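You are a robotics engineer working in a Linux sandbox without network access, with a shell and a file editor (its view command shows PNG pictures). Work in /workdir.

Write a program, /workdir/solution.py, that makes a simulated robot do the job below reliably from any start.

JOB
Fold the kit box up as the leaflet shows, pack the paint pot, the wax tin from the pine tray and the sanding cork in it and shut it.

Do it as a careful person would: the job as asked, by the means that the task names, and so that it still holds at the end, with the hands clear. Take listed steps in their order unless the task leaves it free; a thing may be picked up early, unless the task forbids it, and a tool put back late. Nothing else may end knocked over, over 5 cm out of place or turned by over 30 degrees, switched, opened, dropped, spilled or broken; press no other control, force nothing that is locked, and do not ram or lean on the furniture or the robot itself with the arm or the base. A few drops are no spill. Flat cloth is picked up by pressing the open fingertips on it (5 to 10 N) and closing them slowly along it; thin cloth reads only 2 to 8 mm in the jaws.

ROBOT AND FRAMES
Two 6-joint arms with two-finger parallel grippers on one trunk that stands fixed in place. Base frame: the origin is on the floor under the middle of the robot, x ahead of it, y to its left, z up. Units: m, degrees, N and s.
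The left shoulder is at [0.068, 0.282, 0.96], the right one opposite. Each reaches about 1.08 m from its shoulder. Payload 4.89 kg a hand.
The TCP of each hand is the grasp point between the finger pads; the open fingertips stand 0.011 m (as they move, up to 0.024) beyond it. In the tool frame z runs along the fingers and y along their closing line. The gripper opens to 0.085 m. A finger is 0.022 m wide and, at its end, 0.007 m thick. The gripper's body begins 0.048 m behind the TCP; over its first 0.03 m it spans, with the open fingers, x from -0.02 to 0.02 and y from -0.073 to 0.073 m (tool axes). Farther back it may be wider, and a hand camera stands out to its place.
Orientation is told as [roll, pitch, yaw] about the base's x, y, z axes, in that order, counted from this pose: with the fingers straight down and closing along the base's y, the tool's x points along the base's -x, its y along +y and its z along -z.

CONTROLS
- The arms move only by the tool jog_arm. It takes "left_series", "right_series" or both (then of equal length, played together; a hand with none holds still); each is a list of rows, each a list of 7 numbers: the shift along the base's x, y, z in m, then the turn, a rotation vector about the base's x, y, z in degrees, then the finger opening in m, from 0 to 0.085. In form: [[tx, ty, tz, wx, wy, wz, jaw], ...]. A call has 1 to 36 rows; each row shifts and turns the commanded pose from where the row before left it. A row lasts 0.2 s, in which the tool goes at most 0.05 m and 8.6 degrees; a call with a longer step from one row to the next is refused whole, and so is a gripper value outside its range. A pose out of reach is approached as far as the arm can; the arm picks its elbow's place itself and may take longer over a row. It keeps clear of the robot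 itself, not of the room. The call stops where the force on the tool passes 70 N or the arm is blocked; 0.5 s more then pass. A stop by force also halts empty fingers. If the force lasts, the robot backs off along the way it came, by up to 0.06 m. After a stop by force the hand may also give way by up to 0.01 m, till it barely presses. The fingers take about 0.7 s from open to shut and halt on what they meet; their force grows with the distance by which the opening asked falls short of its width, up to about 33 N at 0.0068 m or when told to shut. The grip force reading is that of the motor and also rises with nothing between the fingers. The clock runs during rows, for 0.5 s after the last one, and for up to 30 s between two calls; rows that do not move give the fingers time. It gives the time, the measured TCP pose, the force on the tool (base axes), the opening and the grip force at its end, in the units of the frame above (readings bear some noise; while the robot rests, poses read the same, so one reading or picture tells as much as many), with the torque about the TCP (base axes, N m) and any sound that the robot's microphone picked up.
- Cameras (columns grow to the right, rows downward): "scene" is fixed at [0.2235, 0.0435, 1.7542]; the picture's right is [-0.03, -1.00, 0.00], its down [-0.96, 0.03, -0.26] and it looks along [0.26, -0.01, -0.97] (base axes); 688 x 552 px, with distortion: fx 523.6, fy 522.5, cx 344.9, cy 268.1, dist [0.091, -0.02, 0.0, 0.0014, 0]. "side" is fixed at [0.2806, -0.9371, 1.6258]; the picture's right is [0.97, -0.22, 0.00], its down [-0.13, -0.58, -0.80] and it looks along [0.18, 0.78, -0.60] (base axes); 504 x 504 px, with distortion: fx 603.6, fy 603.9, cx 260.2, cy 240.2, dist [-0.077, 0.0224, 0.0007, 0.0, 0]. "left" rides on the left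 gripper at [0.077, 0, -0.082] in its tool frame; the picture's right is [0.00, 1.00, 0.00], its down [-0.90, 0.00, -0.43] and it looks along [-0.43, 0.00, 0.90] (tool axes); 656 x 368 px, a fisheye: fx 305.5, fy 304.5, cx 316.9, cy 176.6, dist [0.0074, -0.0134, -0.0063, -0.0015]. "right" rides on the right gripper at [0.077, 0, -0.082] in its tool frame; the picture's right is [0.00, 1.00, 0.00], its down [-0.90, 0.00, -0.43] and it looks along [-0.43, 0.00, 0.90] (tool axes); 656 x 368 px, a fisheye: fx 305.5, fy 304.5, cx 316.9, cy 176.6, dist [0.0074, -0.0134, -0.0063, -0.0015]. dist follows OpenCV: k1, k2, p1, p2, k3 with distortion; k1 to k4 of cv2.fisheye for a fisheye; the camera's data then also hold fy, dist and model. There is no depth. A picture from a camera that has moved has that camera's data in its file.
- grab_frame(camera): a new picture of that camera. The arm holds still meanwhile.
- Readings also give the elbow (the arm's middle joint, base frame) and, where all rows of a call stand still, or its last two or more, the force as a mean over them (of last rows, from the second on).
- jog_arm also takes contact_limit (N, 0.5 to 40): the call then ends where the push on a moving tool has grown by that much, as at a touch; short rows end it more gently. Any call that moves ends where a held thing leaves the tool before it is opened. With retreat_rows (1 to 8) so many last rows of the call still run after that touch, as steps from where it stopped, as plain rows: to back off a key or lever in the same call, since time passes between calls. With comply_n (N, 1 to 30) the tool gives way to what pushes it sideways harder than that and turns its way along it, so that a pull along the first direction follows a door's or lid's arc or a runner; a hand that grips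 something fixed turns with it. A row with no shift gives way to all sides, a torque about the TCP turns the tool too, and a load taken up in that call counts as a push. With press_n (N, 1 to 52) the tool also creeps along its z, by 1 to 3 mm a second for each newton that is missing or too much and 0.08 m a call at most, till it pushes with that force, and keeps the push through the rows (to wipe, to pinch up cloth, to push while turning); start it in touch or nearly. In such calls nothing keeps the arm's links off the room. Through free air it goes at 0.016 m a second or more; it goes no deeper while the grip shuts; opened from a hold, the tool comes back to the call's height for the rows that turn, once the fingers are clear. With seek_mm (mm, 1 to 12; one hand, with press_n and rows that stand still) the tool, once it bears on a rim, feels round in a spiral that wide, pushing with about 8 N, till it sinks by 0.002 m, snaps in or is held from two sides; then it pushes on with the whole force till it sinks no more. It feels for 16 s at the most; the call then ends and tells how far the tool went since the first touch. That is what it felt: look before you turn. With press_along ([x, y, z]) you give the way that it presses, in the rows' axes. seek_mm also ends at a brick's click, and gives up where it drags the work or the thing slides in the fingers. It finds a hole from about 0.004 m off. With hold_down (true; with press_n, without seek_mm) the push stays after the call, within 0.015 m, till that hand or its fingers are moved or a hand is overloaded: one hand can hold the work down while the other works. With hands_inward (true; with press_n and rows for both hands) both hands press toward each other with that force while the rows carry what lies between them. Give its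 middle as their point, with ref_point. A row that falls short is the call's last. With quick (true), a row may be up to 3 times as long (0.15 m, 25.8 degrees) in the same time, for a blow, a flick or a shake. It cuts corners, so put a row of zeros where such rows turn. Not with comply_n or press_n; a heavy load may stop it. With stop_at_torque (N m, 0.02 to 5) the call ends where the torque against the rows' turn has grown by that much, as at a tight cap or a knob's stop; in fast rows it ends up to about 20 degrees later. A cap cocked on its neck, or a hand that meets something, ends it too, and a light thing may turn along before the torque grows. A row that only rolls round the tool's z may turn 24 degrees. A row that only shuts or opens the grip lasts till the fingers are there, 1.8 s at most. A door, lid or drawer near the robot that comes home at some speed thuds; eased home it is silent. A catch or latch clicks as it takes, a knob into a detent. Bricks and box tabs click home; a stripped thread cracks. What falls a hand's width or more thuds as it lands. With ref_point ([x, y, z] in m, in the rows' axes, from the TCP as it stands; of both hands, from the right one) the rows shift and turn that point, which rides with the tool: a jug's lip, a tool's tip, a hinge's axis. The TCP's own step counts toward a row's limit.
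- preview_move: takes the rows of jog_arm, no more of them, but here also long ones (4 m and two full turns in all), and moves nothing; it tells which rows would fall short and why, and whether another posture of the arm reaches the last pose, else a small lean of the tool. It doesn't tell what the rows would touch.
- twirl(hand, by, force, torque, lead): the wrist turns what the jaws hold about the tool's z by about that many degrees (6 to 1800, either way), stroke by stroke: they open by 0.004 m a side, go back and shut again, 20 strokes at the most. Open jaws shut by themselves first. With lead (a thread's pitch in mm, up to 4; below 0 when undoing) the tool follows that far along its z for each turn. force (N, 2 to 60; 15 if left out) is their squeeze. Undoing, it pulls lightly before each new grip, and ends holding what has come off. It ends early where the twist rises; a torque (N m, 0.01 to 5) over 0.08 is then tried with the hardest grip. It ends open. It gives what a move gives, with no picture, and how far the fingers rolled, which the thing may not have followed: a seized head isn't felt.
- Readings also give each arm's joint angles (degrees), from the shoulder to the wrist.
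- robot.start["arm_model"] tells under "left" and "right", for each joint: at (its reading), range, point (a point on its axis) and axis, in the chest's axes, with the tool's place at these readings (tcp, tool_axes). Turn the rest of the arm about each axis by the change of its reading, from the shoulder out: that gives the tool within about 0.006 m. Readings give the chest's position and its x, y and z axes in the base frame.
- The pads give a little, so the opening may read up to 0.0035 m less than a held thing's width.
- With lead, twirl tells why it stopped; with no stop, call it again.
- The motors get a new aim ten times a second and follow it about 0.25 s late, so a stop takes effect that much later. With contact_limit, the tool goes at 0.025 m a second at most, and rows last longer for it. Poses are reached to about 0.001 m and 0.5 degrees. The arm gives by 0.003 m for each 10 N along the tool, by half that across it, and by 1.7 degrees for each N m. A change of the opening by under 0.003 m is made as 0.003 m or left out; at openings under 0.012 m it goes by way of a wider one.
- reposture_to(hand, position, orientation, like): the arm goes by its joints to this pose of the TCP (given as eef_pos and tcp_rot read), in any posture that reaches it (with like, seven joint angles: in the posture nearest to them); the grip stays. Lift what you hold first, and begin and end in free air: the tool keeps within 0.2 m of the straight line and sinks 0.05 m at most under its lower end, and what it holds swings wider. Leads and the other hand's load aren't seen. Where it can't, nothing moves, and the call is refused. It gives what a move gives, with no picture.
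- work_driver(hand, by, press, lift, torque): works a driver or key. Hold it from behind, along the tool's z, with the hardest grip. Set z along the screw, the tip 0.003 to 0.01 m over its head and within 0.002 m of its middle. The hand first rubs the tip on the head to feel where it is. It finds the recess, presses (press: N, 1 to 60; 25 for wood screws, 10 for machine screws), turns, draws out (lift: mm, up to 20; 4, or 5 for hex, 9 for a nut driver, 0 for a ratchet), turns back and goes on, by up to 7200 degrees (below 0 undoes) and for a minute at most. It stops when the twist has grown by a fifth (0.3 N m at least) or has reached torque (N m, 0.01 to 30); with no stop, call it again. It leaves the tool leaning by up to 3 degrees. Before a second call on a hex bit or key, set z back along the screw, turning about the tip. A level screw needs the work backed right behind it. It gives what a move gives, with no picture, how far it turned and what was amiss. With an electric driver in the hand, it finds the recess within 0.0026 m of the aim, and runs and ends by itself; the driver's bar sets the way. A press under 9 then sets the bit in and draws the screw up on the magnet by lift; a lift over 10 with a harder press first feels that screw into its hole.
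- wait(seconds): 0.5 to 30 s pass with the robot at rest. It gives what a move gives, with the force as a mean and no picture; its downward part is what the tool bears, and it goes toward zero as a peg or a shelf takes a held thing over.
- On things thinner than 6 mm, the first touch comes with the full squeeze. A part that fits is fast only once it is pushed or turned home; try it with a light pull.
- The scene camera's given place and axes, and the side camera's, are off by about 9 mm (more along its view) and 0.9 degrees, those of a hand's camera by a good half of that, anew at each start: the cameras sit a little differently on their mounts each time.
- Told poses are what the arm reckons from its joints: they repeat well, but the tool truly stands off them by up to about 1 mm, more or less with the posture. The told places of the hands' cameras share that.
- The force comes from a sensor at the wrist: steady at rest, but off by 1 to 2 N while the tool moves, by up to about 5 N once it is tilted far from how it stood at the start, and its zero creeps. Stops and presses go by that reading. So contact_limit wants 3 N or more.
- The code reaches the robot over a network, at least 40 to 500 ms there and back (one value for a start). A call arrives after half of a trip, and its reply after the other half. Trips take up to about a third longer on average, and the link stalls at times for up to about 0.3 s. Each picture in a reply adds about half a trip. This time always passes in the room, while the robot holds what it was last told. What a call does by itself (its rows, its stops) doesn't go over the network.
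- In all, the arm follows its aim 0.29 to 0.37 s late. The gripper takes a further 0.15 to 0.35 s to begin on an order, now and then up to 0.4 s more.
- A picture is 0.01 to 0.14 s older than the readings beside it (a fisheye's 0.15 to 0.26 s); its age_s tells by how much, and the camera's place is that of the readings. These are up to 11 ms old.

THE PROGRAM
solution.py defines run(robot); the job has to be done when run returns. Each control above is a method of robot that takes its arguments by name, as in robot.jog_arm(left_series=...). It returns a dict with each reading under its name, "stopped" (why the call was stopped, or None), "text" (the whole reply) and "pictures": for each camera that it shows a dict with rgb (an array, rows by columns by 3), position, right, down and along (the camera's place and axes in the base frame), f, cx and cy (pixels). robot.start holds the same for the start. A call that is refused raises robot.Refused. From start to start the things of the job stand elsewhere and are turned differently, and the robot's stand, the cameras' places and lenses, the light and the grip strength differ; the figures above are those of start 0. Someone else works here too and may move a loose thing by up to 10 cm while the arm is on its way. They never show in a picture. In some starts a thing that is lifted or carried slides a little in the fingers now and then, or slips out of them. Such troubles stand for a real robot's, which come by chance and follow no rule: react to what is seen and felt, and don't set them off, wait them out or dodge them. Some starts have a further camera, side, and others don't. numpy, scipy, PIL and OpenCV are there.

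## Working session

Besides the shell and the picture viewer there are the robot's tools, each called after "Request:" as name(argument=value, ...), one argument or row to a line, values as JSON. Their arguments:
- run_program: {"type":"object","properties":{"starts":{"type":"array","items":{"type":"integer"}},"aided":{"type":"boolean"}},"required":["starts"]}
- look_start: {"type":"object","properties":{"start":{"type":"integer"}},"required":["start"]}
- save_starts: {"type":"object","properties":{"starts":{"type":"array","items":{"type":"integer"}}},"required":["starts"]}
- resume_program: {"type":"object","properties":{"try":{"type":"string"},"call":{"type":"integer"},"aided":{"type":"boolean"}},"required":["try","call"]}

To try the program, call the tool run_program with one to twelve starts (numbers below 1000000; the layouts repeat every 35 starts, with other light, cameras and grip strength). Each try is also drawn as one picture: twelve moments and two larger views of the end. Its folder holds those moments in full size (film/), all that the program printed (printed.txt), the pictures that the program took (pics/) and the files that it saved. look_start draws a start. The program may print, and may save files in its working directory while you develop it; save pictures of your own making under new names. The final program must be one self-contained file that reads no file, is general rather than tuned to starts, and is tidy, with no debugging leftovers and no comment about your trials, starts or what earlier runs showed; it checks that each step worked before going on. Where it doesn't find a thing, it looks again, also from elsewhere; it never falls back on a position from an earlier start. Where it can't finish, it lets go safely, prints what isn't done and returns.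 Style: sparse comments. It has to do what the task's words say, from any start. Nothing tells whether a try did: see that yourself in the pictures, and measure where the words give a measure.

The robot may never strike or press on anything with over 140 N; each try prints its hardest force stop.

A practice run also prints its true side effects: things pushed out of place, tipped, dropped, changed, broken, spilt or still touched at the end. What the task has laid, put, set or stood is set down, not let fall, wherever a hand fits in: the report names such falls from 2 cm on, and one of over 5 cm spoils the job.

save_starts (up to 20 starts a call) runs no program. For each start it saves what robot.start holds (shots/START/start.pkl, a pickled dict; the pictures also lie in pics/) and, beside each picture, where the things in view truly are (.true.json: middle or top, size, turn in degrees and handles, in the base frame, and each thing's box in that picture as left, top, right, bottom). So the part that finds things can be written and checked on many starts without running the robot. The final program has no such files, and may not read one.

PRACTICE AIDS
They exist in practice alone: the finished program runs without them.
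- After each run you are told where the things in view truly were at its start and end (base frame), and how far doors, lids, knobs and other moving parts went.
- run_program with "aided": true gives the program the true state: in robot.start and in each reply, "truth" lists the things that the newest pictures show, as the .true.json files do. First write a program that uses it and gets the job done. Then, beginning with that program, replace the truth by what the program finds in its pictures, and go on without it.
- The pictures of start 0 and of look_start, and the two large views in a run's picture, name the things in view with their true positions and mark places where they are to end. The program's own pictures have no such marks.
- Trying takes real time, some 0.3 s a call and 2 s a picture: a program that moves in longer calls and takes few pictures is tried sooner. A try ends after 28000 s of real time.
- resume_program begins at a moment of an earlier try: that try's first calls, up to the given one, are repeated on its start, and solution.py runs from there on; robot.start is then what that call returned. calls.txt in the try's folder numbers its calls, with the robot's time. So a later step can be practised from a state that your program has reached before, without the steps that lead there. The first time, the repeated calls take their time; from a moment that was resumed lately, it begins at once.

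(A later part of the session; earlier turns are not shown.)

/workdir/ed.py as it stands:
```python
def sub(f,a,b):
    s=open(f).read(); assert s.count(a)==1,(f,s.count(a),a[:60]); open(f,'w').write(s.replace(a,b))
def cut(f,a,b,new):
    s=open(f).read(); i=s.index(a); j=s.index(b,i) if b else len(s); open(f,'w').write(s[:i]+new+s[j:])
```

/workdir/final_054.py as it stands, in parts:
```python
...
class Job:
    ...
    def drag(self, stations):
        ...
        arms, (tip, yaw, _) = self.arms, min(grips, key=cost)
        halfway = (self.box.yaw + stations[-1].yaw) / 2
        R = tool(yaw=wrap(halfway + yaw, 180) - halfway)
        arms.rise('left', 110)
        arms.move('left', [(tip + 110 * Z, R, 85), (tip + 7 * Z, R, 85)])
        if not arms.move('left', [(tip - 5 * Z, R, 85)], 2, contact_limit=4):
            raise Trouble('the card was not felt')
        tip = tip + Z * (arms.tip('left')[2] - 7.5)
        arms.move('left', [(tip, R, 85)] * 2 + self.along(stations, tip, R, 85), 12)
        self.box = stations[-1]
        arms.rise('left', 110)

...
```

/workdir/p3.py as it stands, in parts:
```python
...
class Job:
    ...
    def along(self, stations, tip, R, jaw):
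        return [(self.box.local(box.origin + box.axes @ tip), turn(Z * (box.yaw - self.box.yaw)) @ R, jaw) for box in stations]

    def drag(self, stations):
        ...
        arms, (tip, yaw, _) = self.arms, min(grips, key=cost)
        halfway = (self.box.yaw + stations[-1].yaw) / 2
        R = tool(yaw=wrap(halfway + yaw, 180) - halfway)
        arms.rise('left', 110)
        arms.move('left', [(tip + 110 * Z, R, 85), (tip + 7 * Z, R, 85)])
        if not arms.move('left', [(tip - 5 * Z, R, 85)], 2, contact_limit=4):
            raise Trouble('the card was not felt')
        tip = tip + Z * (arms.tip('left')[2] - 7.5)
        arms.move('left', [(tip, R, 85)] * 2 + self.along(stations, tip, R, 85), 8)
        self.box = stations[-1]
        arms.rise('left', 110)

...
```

Request:
run_program(
  starts=[7001,1],
  aided=true,
)

```text
start 7001: the program ran to its end; ended at 471 s after 303 calls; force stops 0; side effects: none; picture: runs/068_start7001/film.png
truly, at the start (base frame, m): kit box middle [0.366, 0.197, 0.741], turned -82.0 degrees; paint pot middle [0.407, -0.102, 0.756], turned 120.0 degrees; kit box inside top [0.367, 0.197, 0.742], turned -82.0 degrees; wax tin middle [0.341, -0.14, 0.754], turned 120.0 degrees; sanding cork middle [0.273, -0.178, 0.754], turned 120.0 degrees; kit box lid flap middle [0.641, 0.234, 0.741], turned to 0.0 degrees (shut 90.0, open 0.0); kit box left lid wing middle [0.544, 0.322, 0.741], turned to 0.0 degrees (shut 90.0, open 0.0); kit box lid middle [0.553, 0.222, 0.741], turned to 0.0 degrees (shut 90.0, open 0.0); kit box left back ear middle [0.446, 0.318, 0.741], turned to 0.0 degrees (shut 90.0, open 0.0); box leaflet middle [0.867, -0.017, 0.873], turned -95.0 degrees; yellow t-shirt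 middle [0.889, 0.307, 0.775], its own corners (two of the hem, then the upper outer ends) [[0.913, 0.247, 0.741], [0.866, 0.297, 0.741], [0.899, 0.412, 0.741], [0.928, 0.331, 0.741]], the middle of its top edge [0.91, 0.322, 0.817], 17% lying open; kit box back wall middle [0.462, 0.21, 0.741], turned to -0.0 degrees (shut 90.0, open 0.0); kit box right lid wing middle [0.57, 0.123, 0.741], turned to 0.0 degrees (shut 90.0, open 0.0); kit box right back ear middle [0.475, 0.101, 0.741], turned to 0.0 degrees (shut 90.0, open 0.0); kit box left side middle [0.352, 0.306, 0.741], turned to -0.0 degrees (shut 90.0, open 0.0); pine tray middle [0.339, -0.141, 0.746], turned 120.0 degrees
truly, at the end (base frame, m): kit box middle [0.377, 0.192, 0.741], turned -86.0 degrees; paint pot middle [0.407, -0.102, 0.756], turned 120.0 degrees; kit box inside top [0.378, 0.192, 0.742], turned -86.0 degrees; wax tin middle [0.341, -0.14, 0.754], turned 120.0 degrees; sanding cork middle [0.273, -0.178, 0.754], turned 120.0 degrees; kit box front wall middle [0.281, 0.185, 0.741], turned to 0.0 degrees (shut 90.0, open 0.0); kit box back wall middle [0.473, 0.199, 0.741], turned to -0.0 degrees (shut 90.0, open 0.0); kit box left side middle [0.369, 0.302, 0.741], turned to 0.2 degrees (shut 90.0, open 0.0); kit box right side middle [0.385, 0.082, 0.741], turned to 0.3 degrees (shut 90.0, open 0.0); kit box wall top middle [0.252, 0.183, 0.741], turned to 0.0 degrees (shut 90.0, open 0.0); kit box left front ear middle [0.273, 0.294, 0.741], turned to 0.1 degrees (shut 90.0, open 0.0); kit box right front ear middle [0.289, 0.076, 0.741], turned to 0.0 degrees (shut 90.0, open 0.0); kit box inner wall middle [0.224, 0.181, 0.741], turned to 0.0 degrees (shut 90.0, open 0.0); kit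 box left back ear middle [0.464, 0.309, 0.741], turned to 0.1 degrees (shut 90.0, open 0.0); kit box right back ear middle [0.481, 0.09, 0.741], turned to 0.1 degrees (shut 90.0, open 0.0); kit box lid middle [0.565, 0.206, 0.741], turned to 0.0 degrees (shut 90.0, open 0.0)
truly, parts that move: kit box lid flap turns from 90 (shut) to 0 (open) degrees: 0 at the start, 0 to 0 on the way, 0 at the end; kit box left lid wing turns from 90 (shut) to 0 (open) degrees: 0 at the start, 0 to 0 on the way, 0 at the end; kit box lid turns from 90 (shut) to 0 (open) degrees: 0 at the start, 0 to 0 on the way, 0 at the end; kit box left back ear turns from 90 (shut) to 0 (open) degrees: 0 at the start, 0 to 0.3 on the way, 0.1 at the end; kit box back wall turns from 90 (shut) to 0 (open) degrees: -0 at the start, -0 to -0 on the way, -0 at the end; kit box right lid wing turns from 90 (shut) to 0 (open) degrees: 0 at the start, 0 to 0 on the way, 0 at the end; kit box right back ear turns from 90 (shut) to 0 (open) degrees: 0 at the start, 0 to 0.2 on the way, 0.1 at the end; kit box left side turns from 90 (shut) to 0 (open) degrees: -0 at the start, -0 to 0.4 on the way, 0.2 at the end
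(12, 85, 7.5) stops 0 of 20 miss mean/max 11.7 15.8 yaw 3.0 F [12.2 15.3 30.6] open 87.7
(6, 85, 7.5) stops 0 of 20 miss mean/max 8.1 12.1 yaw 2.6 F [ 9.3 13.7 15.6] open 87.85
(12, 72, 7.5) stops 0 of 20 miss mean/max 9.5 13.9 yaw 3.6 F [ 6.3  9.8 14.4] open 75.6

start 1: the program ran to its end; ended at 492 s after 303 calls; force stops 0; side effects: none; picture: runs/068_start1/film.png
truly, at the start (base frame, m): kit box middle [0.366, 0.197, 0.741], turned -82.0 degrees; paint pot middle [0.407, -0.103, 0.756], turned 119.0 degrees; kit box inside top [0.368, 0.197, 0.742], turned -82.0 degrees; wax tin middle [0.341, -0.14, 0.754], turned 120.0 degrees; sanding cork middle [0.273, -0.178, 0.754], turned 120.0 degrees; kit box lid middle [0.553, 0.222, 0.741], turned to 0.0 degrees (shut 90.0, open 0.0); kit box back wall middle [0.462, 0.21, 0.741], turned to -0.0 degrees (shut 90.0, open 0.0); pine tray middle [0.339, -0.141, 0.746], turned 120.0 degrees; kit box left lid wing middle [0.544, 0.322, 0.741], turned to 0.0 degrees (shut 90.0, open 0.0); kit box left back ear middle [0.447, 0.318, 0.741], turned to 0.0 degrees (shut 90.0, open 0.0); kit box right lid wing middle [0.57, 0.123, 0.741], turned to 0.0 degrees (shut 90.0, open 0.0); kit box lid flap middle [0.641, 0.233, 0.741], turned to 0.0 degrees (shut 90.0, open 0.0); kit box right back ear middle [0.475, 0.101, 0.741], turned to 0.0 degrees (shut 90.0, open 0.0); kit box left side middle [0.352, 0.306, 0.741], turned to -0.0 degrees (shut 90.0, open 0.0); kit box right side middle [0.381, 0.088, 0.741], turned to -0.0 degrees (shut 90.0, open 0.0); box leaflet middle [0.867, -0.017, 0.873], turned -95.0 degrees
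truly, at the end (base frame, m): kit box middle [0.375, 0.196, 0.741], turned -86.0 degrees; paint pot middle [0.407, -0.103, 0.756], turned 119.0 degrees; kit box inside top [0.376, 0.196, 0.742], turned -86.0 degrees; wax tin middle [0.341, -0.14, 0.754], turned 120.0 degrees; sanding cork middle [0.273, -0.178, 0.754], turned 120.0 degrees; kit box front wall middle [0.279, 0.189, 0.741], turned to 0.0 degrees (shut 90.0, open 0.0); kit box back wall middle [0.471, 0.203, 0.741], turned to -0.0 degrees (shut 90.0, open 0.0); kit box left side middle [0.367, 0.306, 0.741], turned to 0.1 degrees (shut 90.0, open 0.0); kit box right side middle [0.383, 0.086, 0.741], turned to 0.3 degrees (shut 90.0, open 0.0); kit box wall top middle [0.25, 0.187, 0.741], turned to 0.0 degrees (shut 90.0, open 0.0); kit box left front ear middle [0.271, 0.298, 0.741], turned to 0.1 degrees (shut 90.0, open 0.0); kit box right front ear middle [0.287, 0.079, 0.741], turned to 0.1 degrees (shut 90.0, open 0.0); kit box inner wall middle [0.222, 0.185, 0.741], turned to -0.0 degrees (shut 90.0, open 0.0); kit box left back ear middle [0.463, 0.312, 0.741], turned to 0.1 degrees (shut 90.0, open 0.0); kit box right back ear middle [0.478, 0.093, 0.741], turned to 0.1 degrees (shut 90.0, open 0.0); kit box lid middle [0.563, 0.209, 0.741], turned to 0.0 degrees (shut 90.0, open 0.0)
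truly, parts that move: kit box lid turns from 90 (shut) to 0 (open) degrees: 0 at the start, 0 to 0 on the way, 0 at the end; kit box back wall turns from 90 (shut) to 0 (open) degrees: -0 at the start, -0 to -0 on the way, -0 at the end; kit box left lid wing turns from 90 (shut) to 0 (open) degrees: 0 at the start, 0 to 0 on the way, 0 at the end; kit box left back ear turns from 90 (shut) to 0 (open) degrees: 0 at the start, 0 to 0.1 on the way, 0.1 at the end; kit box right lid wing turns from 90 (shut) to 0 (open) degrees: 0 at the start, 0 to 0 on the way, 0 at the end; kit box lid flap turns from 90 (shut) to 0 (open) degrees: 0 at the start, 0 to 0 on the way, 0 at the end; kit box right back ear turns from 90 (shut) to 0 (open) degrees: 0 at the start, 0 to 0.2 on the way, 0.1 at the end; kit box left side turns from 90 (shut) to 0 (open) degrees: -0 at the start, -0 to 0.3 on the way, 0.1 at the end
(12, 85, 7.5) stops 0 of 20 miss mean/max 11.4 17.5 yaw 3.1 F [12.2 14.2 17.4] open 87.8
(6, 85, 7.5) stops 0 of 20 miss mean/max 7.1 9.5 yaw 2.8 F [ 9.8 12.9 15.1] open 87.8
(12, 72, 7.5) stops 0 of 20 miss mean/max 9.4 11.4 yaw 3.8 F [ 7.5 10.  14.3] open 74.5
```

```bash
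cd /workdir; python3 - <<'E'
exec(open('ed.py').read())
sub('p3.py',"self.along(stations, tip, R, 85), 12)","self.along(stations, tip, R, 85), 8)")
E
cat p1.py p2.py p3.py p4.py > solution.py; cp solution.py final_069.py
python3 -c "import ast;ast.parse(open('solution.py').read())"; awk 'length>128' solution.py | wc -l; python3 -m pyflakes solution.py 2>&1 | head; grep -nE "open\(|pickle|truth|start0|runs/" solution.py; diff final_054.py solution.py
```

```text
0
python3.13: No module named pyflakes
752a753,756
> def on_wall_top(u, z):
>     return V(u, 40, z), tool(90, 20, -90), 0
> 
> 
826c830
<         self.arms.move(hand, [self.in_base(max(middle[0] - 30, 370), min(middle[1], 390), 230)])
---
>         self.arms.move(hand, [self.in_base(max(middle[0] - 30, 370), min(middle[1], 390 if hand == 'left' else 220), 230)])
854c858
<         x, y = max(x, 400), np.clip(y + 50, 100, 290) if hand == 'left' else y - 70
---
>         x, y = max(x, 400), np.clip(y + 50, 100, 290) if hand == 'left' else min(y - 70, 130)
947c951
<         arms.move('left', [(tip, R, 85)] * 2 + self.along(stations, tip, R, 85), 12)
---
>         arms.move('left', [(tip, R, 85)] * 2 + self.along(stations, tip, R, 85), 8)
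1154,1155c1158
<     def roll_front(self, wall, roll):
<         """Rolls the inner wall over into the box, and pinches it against the front wall."""
---
>     def press_top(self, u, depth):
1157c1160,1176
<         if roll < 85:
---
>         if arms.tip('left')[0] > -55:
>             arms.rise('left', 90)
>             arms.move('left', [(V(20, 50, 100), tool(90, 20, -120), 0), on_wall_top(u, 85)])
>         arms.move('left', [on_wall_top(u, 65)])
>         arms.move('left', [on_wall_top(u, depth)], 2)
> 
>     def roll_front(self, wall, roll):
>         """Rolls the inner wall over into the box, and pinches it against the front wall.
> 
>         Halfway the wall's narrow top is pressed flat, or the inner wall could jam on the ears.
>         """
>         def rolled(first, last):
>             return [rolling(89, roll, np.interp(roll, (130, 140), (41, 36)), np.interp(roll, (92, 150), (13, 0)))
>                     for roll in span(first, last, 10)]
> 
>         arms, halfway = self.arms, np.clip(roll + 30, 92, 115)
>         if roll < 72:
1161a1181
>             way = [rolling(89, 88, 41, 12, 65)]
1163,1170c1183,1193
<             R = tool(180, 25, 90)
<             way = [(V(u, ROLL_V, z) + 42.5 * ray(25), R, 85) for u, z in ((-128, 100), (-128, 36), (-71, 42))]
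<             arms.move('right', way, 12)
<         way = [rolling(89, 90, 42, 10, 65)]
<         way += [rolling(89, roll, np.interp(roll, (130, 140), (42, 36)), np.interp(roll, (100, 150), (10, 0)))
<                 for roll in span(100, 168, 10)]
<         arms.move('right', way + [(V(-66.8, ROLL_V, 22), tool(yaw=90), 0)], 5)
<         self.expect({'front wall': 50, 'wall top': 27, 'inner wall': 69})
---
>             stages = ((-128, 100, 22, 85), (-128, 36, 22, 85), (-72, 44, 35, 85), (-72, 46, 30, 52))
>             way = [(V(u, ROLL_V, z) + ray(lean) * jaw / 2, tool(180, lean, 90), jaw) for u, z, lean, jaw in stages]
>             arms.move('right', way[:3], 12)
>             way = way[3:]
>         arms.move('right', way + rolled(92, halfway), 3)
>         self.press_top(-68, 48)
>         arms.move('left', [arms.here('left', (-1, 0, 1))] * 3, 4)
>         arms.move('right', rolled(halfway, 150), 5)
>         arms.move('left', [on_wall_top(-66.8, 70)], 4)
>         arms.move('right', rolled(159, 168) + [(V(-66.8, ROLL_V, 22), tool(yaw=90), 0)], 5)
>         self.expect({'front wall': 50, 'wall top': 42, 'inner wall': 54})
1174c1197
<         arms, R, pinch = self.arms, tool(90, 20, -90), V(-66.8, ROLL_V, 22)
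---
>         arms, pinch = self.arms, V(-66.8, ROLL_V, 22)
1179,1183c1202
<             if arms.tip('left')[0] > -55:
<                 arms.rise('left', 90)
<                 arms.move('left', [(V(20, 50, 100), tool(90, 20, -120), 0), (V(-66.8, 40, 85), R, 0)])
<             arms.move('left', [(V(-66.8, 40, 65), R, 0)])
<             arms.move('left', [(V(-66.8, 40, depth), R, 0)], 2)
---
>             self.press_top(-66.8, depth)
1186c1205
<             arms.move('left', [(V(-66.8, 40, 75), R, 0)])
---
>             arms.move('left', [on_wall_top(-66.8, 75)])
```

```bash
cd /workdir && cat p1.py p2.py p3.py p4.py > solution.py && cmp solution.py final_069.py && wc solution.py && python3 -c "import ast;ast.parse(open('solution.py').read())"
```

```text
 1484  8998 71373 solution.py
```

Request:
run_program(
  starts=[9031,9032,9036,9039,9042,9044,9046,9050,9053,9055,9057,9061],
  aided=false,
)

```text
start 9031: the program ran to its end; ended at 893 s after 467 calls; force stops 0; side effects: none; picture: runs/069_start9031/film.png
truly, at the start (base frame, m): kit box middle [0.366, 0.197, 0.741], turned -82.0 degrees; paint pot middle [0.407, -0.103, 0.756], turned 119.0 degrees; kit box inside top [0.368, 0.197, 0.742], turned -82.0 degrees; wax tin middle [0.341, -0.14, 0.754], turned 120.0 degrees; sanding cork middle [0.273, -0.178, 0.754], turned 120.0 degrees; kit box left lid wing middle [0.544, 0.322, 0.741], turned to 0.0 degrees (shut 90.0, open 0.0); pine tray middle [0.339, -0.141, 0.746], turned 120.0 degrees; kit box lid flap middle [0.641, 0.233, 0.741], turned to 0.0 degrees (shut 90.0, open 0.0); kit box lid middle [0.553, 0.222, 0.741], turned to 0.0 degrees (shut 90.0, open 0.0); kit box left back ear middle [0.447, 0.318, 0.741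], turned to 0.0 degrees (shut 90.0, open 0.0); kit box back wall middle [0.462, 0.21, 0.741], turned to -0.0 degrees (shut 90.0, open 0.0); kit box right lid wing middle [0.57, 0.123, 0.741], turned to 0.0 degrees (shut 90.0, open 0.0); kit box left side middle [0.352, 0.306, 0.741], turned to -0.0 degrees (shut 90.0, open 0.0); yellow t-shirt middle [0.889, 0.306, 0.775], its own corners (two of the hem, then the upper outer ends) [[0.913, 0.246, 0.741], [0.866, 0.297, 0.741], [0.9, 0.412, 0.741], [0.928, 0.33, 0.741]], the middle of its top edge [0.91, 0.322, 0.817], 17% lying open; kit box right back ear middle [0.475, 0.101, 0.741], turned to 0.0 degrees (shut 90.0, open 0.0); kit box right side middle [0.381, 0.088, 0.741], turned to -0.0 degrees (shut 90.0, open 0.0)
truly, at the end (base frame, m): kit box middle [0.431, 0.174, 0.741], turned 180.0 degrees; paint pot middle [0.461, 0.202, 0.754], turned 29.0 degrees; kit box inside top [0.431, 0.173, 0.742], turned 180.0 degrees; wax tin middle [0.46, 0.141, 0.752], turned 29.0 degrees; sanding cork middle [0.397, 0.176, 0.752], turned 90.0 degrees; kit box wall top middle [0.431, 0.241, 0.794], turned to 88.9 degrees (shut 90.0, open 0.0); kit box lid flap middle [0.431, 0.235, 0.772], turned to 87.9 degrees (shut 90.0, open 0.0); kit box front wall middle [0.431, 0.244, 0.768], turned to 89.5 degrees (shut 90.0, open 0.0); kit box inner wall middle [0.431, 0.239, 0.768], turned to 90.4 degrees (shut 90.0, open 0.0); kit box right front ear middle [0.376, 0.241, 0.768], turned to 89.6 degrees (shut 90.0, open 0.0); kit box left front ear middle [0.485, 0.241, 0.768], turned to 89.6 degrees (shut 90.0, open 0.0); kit box lid middle [0.431, 0.168, 0.794], turned to 91.9 degrees (shut 90.0, open 0.0); kit box right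 lid wing middle [0.35, 0.172, 0.774], turned to 88.0 degrees (shut 90.0, open 0.0); kit box left lid wing middle [0.511, 0.172, 0.774], turned to 88.0 degrees (shut 90.0, open 0.0); kit box right side middle [0.347, 0.174, 0.768], turned to 89.3 degrees (shut 90.0, open 0.0); kit box left side middle [0.514, 0.174, 0.768], turned to 89.3 degrees (shut 90.0, open 0.0)
truly, parts that move: kit box left lid wing turns from 90 (shut) to 0 (open) degrees: 0 at the start, 0 to 145.2 on the way, 88 at the end; kit box lid flap turns from 90 (shut) to 0 (open) degrees: 0 at the start, 0 to 109.5 on the way, 87.9 at the end; kit box lid turns from 90 (shut) to 0 (open) degrees: 0 at the start, -4 to 91.9 on the way, 91.9 at the end; kit box left back ear turns from 90 (shut) to 0 (open) degrees: 0 at the start, -20.3 to 154 on the way, 89.5 at the end; kit box back wall turns from 90 (shut) to 0 (open) degrees: -0 at the start, -0.2 to 90.5 on the way, 87.7 at the end; kit box right lid wing turns from 90 (shut) to 0 (open) degrees: 0 at the start, 0 to 146.8 on the way, 88 at the end; kit box left side turns from 90 (shut) to 0 (open) degrees: -0 at the start, -0 to 146.4 on the way, 89.3 at the end; kit box right back ear turns from 90 (shut) to 0 (open) degrees: 0 at the start, -18.5 to 155 on the way, 89.5 at the end
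The box is folded, packed and shut.

start 9032: the program ran to its end; ended at 902 s after 482 calls; force stops 0; side effects: none; picture: runs/069_start9032/film.png
truly, at the start (base frame, m): kit box middle [0.457, 0.196, 0.741], turned 37.0 degrees; paint pot middle [0.384, -0.181, 0.756], turned -86.0 degrees; kit box inside top [0.456, 0.197, 0.742], turned 37.0 degrees; wax tin middle [0.46, -0.176, 0.754], turned -86.0 degrees; sanding cork middle [0.538, -0.171, 0.754], turned -86.0 degrees; kit box right front ear middle [0.603, 0.184, 0.741], turned to -0.0 degrees (shut 90.0, open 0.0); kit box right side middle [0.545, 0.262, 0.741], turned to -0.0 degrees (shut 90.0, open 0.0); yellow t-shirt middle [0.989, 0.306, 0.775], its own corners (two of the hem, then the upper outer ends) [[1.013, 0.246, 0.741], [0.966, 0.297, 0.741], [1.0, 0.412, 0.741], [1.028, 0.33, 0.741]], the middle of its top edge [1.01, 0.322, 0.817], 17% lying open; kit box right back ear middle [0.488, 0.338, 0.741], turned to 0.0 degrees (shut 90.0, open 0.0); pine tray middle [0.462, -0.176, 0.746], turned -86.0 degrees; kit box front wall middle [0.515, 0.119, 0.741], turned to -0.0 degrees (shut 90.0, open 0.0); kit box wall top middle [0.532, 0.096, 0.741], turned to 0.0 degrees (shut 90.0, open 0.0); kit box right lid wing middle [0.422, 0.41, 0.741], turned to 0.0 degrees (shut 90.0, open 0.0); kit box inner wall middle [0.549, 0.073, 0.741], turned to 0.0 degrees (shut 90.0, open 0.0); kit box back wall middle [0.4, 0.273, 0.741], turned to -0.0 degrees (shut 90.0, open 0.0)
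truly, at the end (base frame, m): kit box middle [0.43, 0.175, 0.741], turned 180.0 degrees; paint pot middle [0.46, 0.202, 0.754], turned -176.0 degrees; kit box inside top [0.43, 0.174, 0.742], turned 180.0 degrees; wax tin middle [0.461, 0.143, 0.752], turned -176.0 degrees; sanding cork middle [0.399, 0.173, 0.752], turned -90.0 degrees; kit box wall top middle [0.43, 0.242, 0.794], turned to 87.4 degrees (shut 90.0, open 0.0); kit box lid flap middle [0.43, 0.236, 0.772], turned to 87.8 degrees (shut 90.0, open 0.0); kit box front wall middle [0.43, 0.245, 0.768], turned to 89.5 degrees (shut 90.0, open 0.0); kit box inner wall middle [0.43, 0.239, 0.768], turned to 91.8 degrees (shut 90.0, open 0.0); kit box right front ear middle [0.375, 0.242, 0.768], turned to 89.6 degrees (shut 90.0, open 0.0); kit box left front ear middle [0.484, 0.242, 0.768], turned to 89.6 degrees (shut 90.0, open 0.0); kit box lid middle [0.43, 0.169, 0.794], turned to 92.0 degrees (shut 90.0, open 0.0); kit box right lid wing middle [0.349, 0.173, 0.774], turned to 88.0 degrees (shut 90.0, open 0.0); kit box left lid wing middle [0.51, 0.173, 0.774], turned to 88.0 degrees (shut 90.0, open 0.0); kit box right side middle [0.346, 0.175, 0.768], turned to 89.2 degrees (shut 90.0, open 0.0); kit box left side middle [0.514, 0.174, 0.768], turned to 89.2 degrees (shut 90.0, open 0.0)
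truly, parts that move: kit box right front ear turns from 90 (shut) to 0 (open) degrees: -0 at the start, -23.7 to 154.5 on the way, 89.6 at the end; kit box right side turns from 90 (shut) to 0 (open) degrees: -0 at the start, -0 to 147.6 on the way, 89.2 at the end; kit box right back ear turns from 90 (shut) to 0 (open) degrees: 0 at the start, -23.6 to 154.7 on the way, 89.6 at the end; kit box front wall turns from 90 (shut) to 0 (open) degrees: -0 at the start, -0 to 90.5 on the way, 89.5 at the end; kit box wall top turns from 90 (shut) to 0 (open) degrees: 0 at the start, 0 to 90.1 on the way, 87.4 at the end; kit box right lid wing turns from 90 (shut) to 0 (open) degrees: 0 at the start, 0 to 147.8 on the way, 88 at the end; kit box inner wall turns from 90 (shut) to 0 (open) degrees: 0 at the start, 0 to 107.1 on the way, 91.8 at the end; kit box back wall turns from 90 (shut) to 0 (open) degrees: -0 at the start, -0.1 to 90.5 on the way, 87.8 at the end
The box is folded, packed and shut.

start 9036: the program ran to its end; ended at 1031 s after 479 calls; force stops 0; side effects: none; picture: runs/069_start9036/film.png
truly, at the start (base frame, m): kit box middle [0.531, 0.136, 0.741], turned -109.0 degrees; paint pot middle [0.347, -0.055, 0.756], turned -102.0 degrees; kit box inside top [0.532, 0.135, 0.742], turned -109.0 degrees; wax tin middle [0.421, -0.071, 0.754], turned -102.0 degrees; sanding cork middle [0.497, -0.088, 0.754], turned -102.0 degrees; kit box left back ear middle [0.656, 0.21, 0.741], turned to 0.0 degrees (shut 90.0, open 0.0); kit box left side middle [0.566, 0.24, 0.741], turned to -0.0 degrees (shut 90.0, open 0.0); pine tray middle [0.423, -0.072, 0.746], turned -102.0 degrees; kit box left lid wing middle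 [0.745, 0.17, 0.741], turned to 0.0 degrees (shut 90.0, open 0.0); yellow t-shirt middle [0.939, 0.306, 0.775], its own corners (two of the hem, then the upper outer ends) [[0.963, 0.246, 0.741], [0.916, 0.297, 0.741], [0.95, 0.412, 0.741], [0.978, 0.33, 0.741]], the middle of its top edge [0.96, 0.322, 0.817], 17% lying open; kit box right back ear middle [0.587, 0.001, 0.741], turned to 0.0 degrees (shut 90.0, open 0.0); kit box left front ear middle [0.474, 0.271, 0.741], turned to -0.0 degrees (shut 90.0, open 0.0); kit box right side middle [0.496, 0.031, 0.741], turned to -0.0 degrees (shut 90.0, open 0.0); kit box right lid wing middle [0.681, -0.02, 0.741], turned to 0.0 degrees (shut 90.0, open 0.0); kit box back wall middle [0.622, 0.105, 0.741], turned to -0.0 degrees (shut 90.0, open 0.0); kit box lid middle [0.71, 0.076, 0.741], turned to 0.0 degrees (shut 90.0, open 0.0)
truly, at the end (base frame, m): kit box middle [0.43, 0.175, 0.741], turned 180.0 degrees; paint pot middle [0.462, 0.204, 0.754], turned 168.0 degrees; kit box inside top [0.43, 0.174, 0.742], turned 180.0 degrees; wax tin middle [0.459, 0.144, 0.752], turned 168.0 degrees; sanding cork middle [0.397, 0.175, 0.752], turned 90.0 degrees; kit box wall top middle [0.43, 0.243, 0.794], turned to 85.8 degrees (shut 90.0, open 0.0); kit box front wall middle [0.43, 0.245, 0.768], turned to 89.5 degrees (shut 90.0, open 0.0); kit box lid flap middle [0.43, 0.237, 0.772], turned to 87.6 degrees (shut 90.0, open 0.0); kit box inner wall middle [0.43, 0.24, 0.768], turned to 93.4 degrees (shut 90.0, open 0.0); kit box right front ear middle [0.376, 0.243, 0.768], turned to 89.6 degrees (shut 90.0, open 0.0); kit box left front ear middle [0.485, 0.242, 0.768], turned to 89.6 degrees (shut 90.0,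 open 0.0); kit box lid middle [0.43, 0.17, 0.794], turned to 92.3 degrees (shut 90.0, open 0.0); kit box right lid wing middle [0.349, 0.174, 0.774], turned to 88.0 degrees (shut 90.0, open 0.0); kit box left lid wing middle [0.511, 0.173, 0.774], turned to 88.0 degrees (shut 90.0, open 0.0); kit box right side middle [0.346, 0.176, 0.768], turned to 89.3 degrees (shut 90.0, open 0.0); kit box left side middle [0.514, 0.175, 0.768], turned to 89.3 degrees (shut 90.0, open 0.0)
truly, parts that move: kit box left back ear turns from 90 (shut) to 0 (open) degrees: 0 at the start, -17.2 to 154.5 on the way, 89.5 at the end; kit box left side turns from 90 (shut) to 0 (open) degrees: -0 at the start, -0 to 145.4 on the way, 89.3 at the end; kit box left lid wing turns from 90 (shut) to 0 (open) degrees: 0 at the start, 0 to 146.5 on the way, 88 at the end; kit box right back ear turns from 90 (shut) to 0 (open) degrees: 0 at the start, -19.5 to 155.6 on the way, 89.5 at the end; kit box left front ear turns from 90 (shut) to 0 (open) degrees: -0 at the start, -17.3 to 155.3 on the way, 89.6 at the end; kit box right side turns from 90 (shut) to 0 (open) degrees: -0 at the start, -0 to 146.1 on the way, 89.3 at the end; kit box right lid wing turns from 90 (shut) to 0 (open) degrees: 0 at the start, 0 to 147.6 on the way, 88 at the end; kit box back wall turns from 90 (shut) to 0 (open) degrees: -0 at the start, -0.3 to 90.5 on the way, 87.7 at the end
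The box is folded, packed and shut.

start 9039: the program ran to its end; ended at 921 s after 505 calls; force stops 0; side effects: none; picture: runs/069_start9039/film.png
truly, at the start (base frame, m): kit box middle [0.531, 0.19, 0.741], turned -7.0 degrees; paint pot middle [0.375, -0.015, 0.756], turned -107.0 degrees; kit box inside top [0.531, 0.191, 0.742], turned -7.0 degrees; wax tin middle [0.448, -0.037, 0.754], turned -107.0 degrees; sanding cork middle [0.522, -0.06, 0.754], turned -107.0 degrees; kit box right lid wing middle [0.654, 0.368, 0.741], turned to 0.0 degrees (shut 90.0, open 0.0); kit box lid middle [0.554, 0.377, 0.741], turned to 0.0 degrees (shut 90.0, open 0.0); kit box right back ear middle [0.651, 0.271, 0.741], turned to 0.0 degrees (shut 90.0, open 0.0); kit box back wall middle [0.543, 0.285, 0.741], turned to -0.0 degrees (shut 90.0, open 0.0); pine tray middle [0.45, -0.038, 0.746], turned -107.0 degrees; kit box lid flap middle [0.564, 0.465, 0.741], turned to 0.0 degrees (shut 90.0, open 0.0); kit box right side middle [0.64, 0.176, 0.741], turned to -0.0 degrees (shut 90.0, open 0.0); kit box left lid wing middle [0.455, 0.393, 0.741], turned to 0.0 degrees (shut 90.0, open 0.0); kit box left back ear middle [0.434, 0.298, 0.741], turned to 0.0 degrees (shut 90.0, open 0.0); kit box inner wall middle [0.512, 0.037, 0.741], turned to 0.0 degrees (shut 90.0, open 0.0); kit box wall top middle [0.516, 0.065, 0.741], turned to -0.0 degrees (shut 90.0, open 0.0)
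truly, at the end (base frame, m): kit box middle [0.418, 0.184, 0.741], turned -180.0 degrees; paint pot middle [0.448, 0.214, 0.754], turned 163.0 degrees; kit box inside top [0.418, 0.183, 0.742], turned -180.0 degrees; wax tin middle [0.446, 0.153, 0.752], turned 163.0 degrees; sanding cork middle [0.385, 0.184, 0.752], turned 90.0 degrees; kit box wall top middle [0.417, 0.252, 0.794], turned to 86.5 degrees (shut 90.0, open 0.0); kit box front wall middle [0.417, 0.254, 0.768], turned to 89.5 degrees (shut 90.0, open 0.0); kit box lid flap middle [0.417, 0.246, 0.77], turned to 87.6 degrees (shut 90.0, open 0.0); kit box inner wall middle [0.417, 0.249, 0.768], turned to 92.8 degrees (shut 90.0, open 0.0); kit box left front ear middle [0.472, 0.252, 0.768], turned to 89.6 degrees (shut 90.0, open 0.0); kit box right front ear middle [0.363, 0.252, 0.768], turned to 89.6 degrees (shut 90.0, open 0.0); kit box lid middle [0.418, 0.179, 0.793], turned to 92.4 degrees (shut 90.0, open 0.0); kit box left lid wing middle [0.498, 0.183, 0.773], turned to 88.0 degrees (shut 90.0, open 0.0); kit box left side middle [0.501, 0.185, 0.768], turned to 89.3 degrees (shut 90.0, open 0.0); kit box right lid wing middle [0.337, 0.182, 0.773], turned to 88.0 degrees (shut 90.0, open 0.0); kit box right side middle [0.334, 0.184, 0.768], turned to 89.3 degrees (shut 90.0, open 0.0)
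truly, parts that move: kit box right lid wing turns from 90 (shut) to 0 (open) degrees: 0 at the start, 0 to 145.3 on the way, 88 at the end; kit box lid turns from 90 (shut) to 0 (open) degrees: 0 at the start, -0.4 to 92.4 on the way, 92.4 at the end; kit box right back ear turns from 90 (shut) to 0 (open) degrees: 0 at the start, -17.5 to 154 on the way, 89.8 at the end; kit box back wall turns from 90 (shut) to 0 (open) degrees: -0 at the start, -0.1 to 90.5 on the way, 88.3 at the end; kit box lid flap turns from 90 (shut) to 0 (open) degrees: 0 at the start, 0 to 108.4 on the way, 87.6 at the end; kit box right side turns from 90 (shut) to 0 (open) degrees: -0 at the start, -0 to 145.5 on the way, 89.3 at the end; kit box left lid wing turns from 90 (shut) to 0 (open) degrees: 0 at the start, 0 to 145 on the way, 88 at the end; kit box left back ear turns from 90 (shut) to 0 (open) degrees: 0 at the start, -14.9 to 154.6 on the way, 89.8 at the end
The box is folded, packed and shut.

start 9042: the program ran to its end; ended at 866 s after 470 calls; force stops 0; side effects: none; picture: runs/069_start9042/film.png
truly, at the start (base frame, m): kit box middle [0.437, 0.197, 0.741], turned -68.0 degrees; paint pot middle [0.457, -0.176, 0.756], turned 41.0 degrees; kit box inside top [0.438, 0.198, 0.742], turned -68.0 degrees; wax tin middle [0.407, -0.119, 0.754], turned 41.0 degrees; sanding cork middle [0.356, -0.06, 0.754], turned 41.0 degrees; kit box back wall middle [0.526, 0.233, 0.741], turned to -0.0 degrees (shut 90.0, open 0.0); kit box lid middle [0.612, 0.268, 0.741], turned to 0.0 degrees (shut 90.0, open 0.0); kit box left back ear middle [0.484, 0.335, 0.741], turned to 0.0 degrees (shut 90.0, open 0.0); kit box right back ear middle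 [0.567, 0.131, 0.741], turned to 0.0 degrees (shut 90.0, open 0.0); kit box left side middle [0.396, 0.299, 0.741], turned to -0.0 degrees (shut 90.0, open 0.0); kit box right side middle [0.479, 0.095, 0.741], turned to -0.0 degrees (shut 90.0, open 0.0); kit box left lid wing middle [0.577, 0.362, 0.741], turned to 0.0 degrees (shut 90.0, open 0.0); kit box right lid wing middle [0.653, 0.177, 0.741], turned to 0.0 degrees (shut 90.0, open 0.0); pine tray middle [0.406, -0.117, 0.746], turned 41.0 degrees; kit box front wall middle [0.348, 0.161, 0.741], turned to -0.0 degrees (shut 90.0, open 0.0); kit box lid flap middle [0.694, 0.301, 0.741], turned to 0.0 degrees (shut 90.0, open 0.0)
truly, at the end (base frame, m): kit box middle [0.429, 0.174, 0.741], turned 180.0 degrees; paint pot middle [0.459, 0.203, 0.754], turned -34.0 degrees; kit box inside top [0.429, 0.173, 0.742], turned 180.0 degrees; wax tin middle [0.457, 0.14, 0.752], turned -34.0 degrees; sanding cork middle [0.396, 0.174, 0.752], turned -90.0 degrees; kit box wall top middle [0.429, 0.242, 0.794], turned to 86.9 degrees (shut 90.0, open 0.0); kit box front wall middle [0.429, 0.244, 0.768], turned to 89.5 degrees (shut 90.0, open 0.0); kit box inner wall middle [0.429, 0.239, 0.768], turned to 92.3 degrees (shut 90.0, open 0.0); kit box lid flap middle [0.429, 0.236, 0.769], turned to 87.5 degrees (shut 90.0, open 0.0); kit box right front ear middle [0.374, 0.242, 0.768], turned to 89.6 degrees (shut 90.0, open 0.0); kit box left front ear middle [0.483, 0.241, 0.768], turned to 89.6 degrees (shut 90.0, open 0.0); kit box lid middle [0.429, 0.169, 0.793], turned to 92.5 degrees (shut 90.0, open 0.0); kit box right lid wing middle [0.348, 0.173, 0.772], turned to 88.0 degrees (shut 90.0, open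 0.0); kit box left lid wing middle [0.509, 0.172, 0.772], turned to 88.0 degrees (shut 90.0, open 0.0); kit box right side middle [0.345, 0.175, 0.768], turned to 89.3 degrees (shut 90.0, open 0.0); kit box left side middle [0.512, 0.174, 0.768], turned to 89.3 degrees (shut 90.0, open 0.0)
truly, parts that move: kit box back wall turns from 90 (shut) to 0 (open) degrees: -0 at the start, -0.2 to 90.5 on the way, 88.5 at the end; kit box lid turns from 90 (shut) to 0 (open) degrees: 0 at the start, -1.9 to 92.5 on the way, 92.5 at the end; kit box left back ear turns from 90 (shut) to 0 (open) degrees: 0 at the start, -17.4 to 154.8 on the way, 89.5 at the end; kit box right back ear turns from 90 (shut) to 0 (open) degrees: 0 at the start, -23.2 to 154.2 on the way, 89.5 at the end; kit box left side turns from 90 (shut) to 0 (open) degrees: -0 at the start, -0 to 145.5 on the way, 89.3 at the end; kit box right side turns from 90 (shut) to 0 (open) degrees: -0 at the start, -0 to 147.4 on the way, 89.3 at the end; kit box left lid wing turns from 90 (shut) to 0 (open) degrees: 0 at the start, 0 to 147.4 on the way, 88 at the end; kit box right lid wing turns from 90 (shut) to 0 (open) degrees: 0 at the start, 0 to 147.9 on the way, 88 at the end
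The box is folded, packed and shut.

start 9044: the program ran to its end; ended at 1099 s after 506 calls; force stops 0; side effects: none; picture: runs/069_start9044/film.png
truly, at the start (base frame, m): kit box middle [0.54, 0.322, 0.741], turned -23.0 degrees; paint pot middle [0.463, 0.038, 0.756], turned -161.0 degrees; kit box inside top [0.54, 0.324, 0.742], turned -23.0 degrees; wax tin middle [0.488, -0.034, 0.754], turned -161.0 degrees; sanding cork middle [0.513, -0.107, 0.754], turned -161.0 degrees; pine tray middle [0.488, -0.036, 0.746], turned -161.0 degrees; kit box left side middle [0.438, 0.366, 0.741], turned to -0.0 degrees (shut 90.0, open 0.0); kit box left back ear middle [0.477, 0.454, 0.741], turned to 0.0 degrees (shut 90.0, open 0.0); kit box left front ear middle [0.401, 0.277, 0.741], turned to -0.0 degrees (shut 90.0, open 0.0); kit box back wall middle [0.578, 0.411, 0.741], turned to -0.0 degrees (shut 90.0, open 0.0); kit box right front ear middle [0.602, 0.19, 0.741], turned to -0.0 degrees (shut 90.0, open 0.0); kit box front wall middle [0.501, 0.234, 0.741], turned to -0.0 degrees (shut 90.0, open 0.0); kit box wall top middle [0.49, 0.208, 0.741], turned to -0.0 degrees (shut 90.0, open 0.0); kit box inner wall middle [0.479, 0.181, 0.741], turned to 0.0 degrees (shut 90.0, open 0.0); kit box left lid wing middle [0.524, 0.539, 0.741], turned to 0.0 degrees (shut 90.0, open 0.0); kit box lid middle [0.614, 0.496, 0.741], turned to 0.0 degrees (shut 90.0, open 0.0)
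truly, at the end (base frame, m): kit box middle [0.443, 0.184, 0.741], turned -179.0 degrees; kit box inside top [0.443, 0.183, 0.742], turned -179.0 degrees; wax tin middle [0.473, 0.152, 0.752], turned 145.0 degrees; sanding cork middle [0.412, 0.182, 0.752], turned 90.0 degrees; kit box wall top middle [0.442, 0.252, 0.794], turned to 86.9 degrees (shut 90.0, open 0.0); kit box front wall middle [0.442, 0.254, 0.768], turned to 89.5 degrees (shut 90.0, open 0.0); kit box lid flap middle [0.442, 0.245, 0.772], turned to 87.6 degrees (shut 90.0, open 0.0); kit box inner wall middle [0.442, 0.249, 0.768], turned to 92.3 degrees (shut 90.0, open 0.0); kit box right front ear middle [0.387, 0.251, 0.768], turned to 89.6 degrees (shut 90.0, open 0.0); kit box left front ear middle [0.497, 0.252, 0.768], turned to 89.6 degrees (shut 90.0, open 0.0); kit box lid middle [0.443, 0.178, 0.794], turned to 92.3 degrees (shut 90.0, open 0.0); kit box right lid wing middle [0.362, 0.181, 0.774], turned to 88.0 degrees (shut 90.0, open 0.0); kit box right side middle [0.359, 0.183, 0.768], turned to 89.3 degrees (shut 90.0, open 0.0); kit box left lid wing middle [0.523, 0.183, 0.774], turned to 88.0 degrees (shut 90.0, open 0.0); kit box left side middle [0.526, 0.185, 0.768], turned to 89.3 degrees (shut 90.0, open 0.0); kit box back wall middle [0.443, 0.113, 0.768], turned to 87.7 degrees (shut 90.0, open 0.0)
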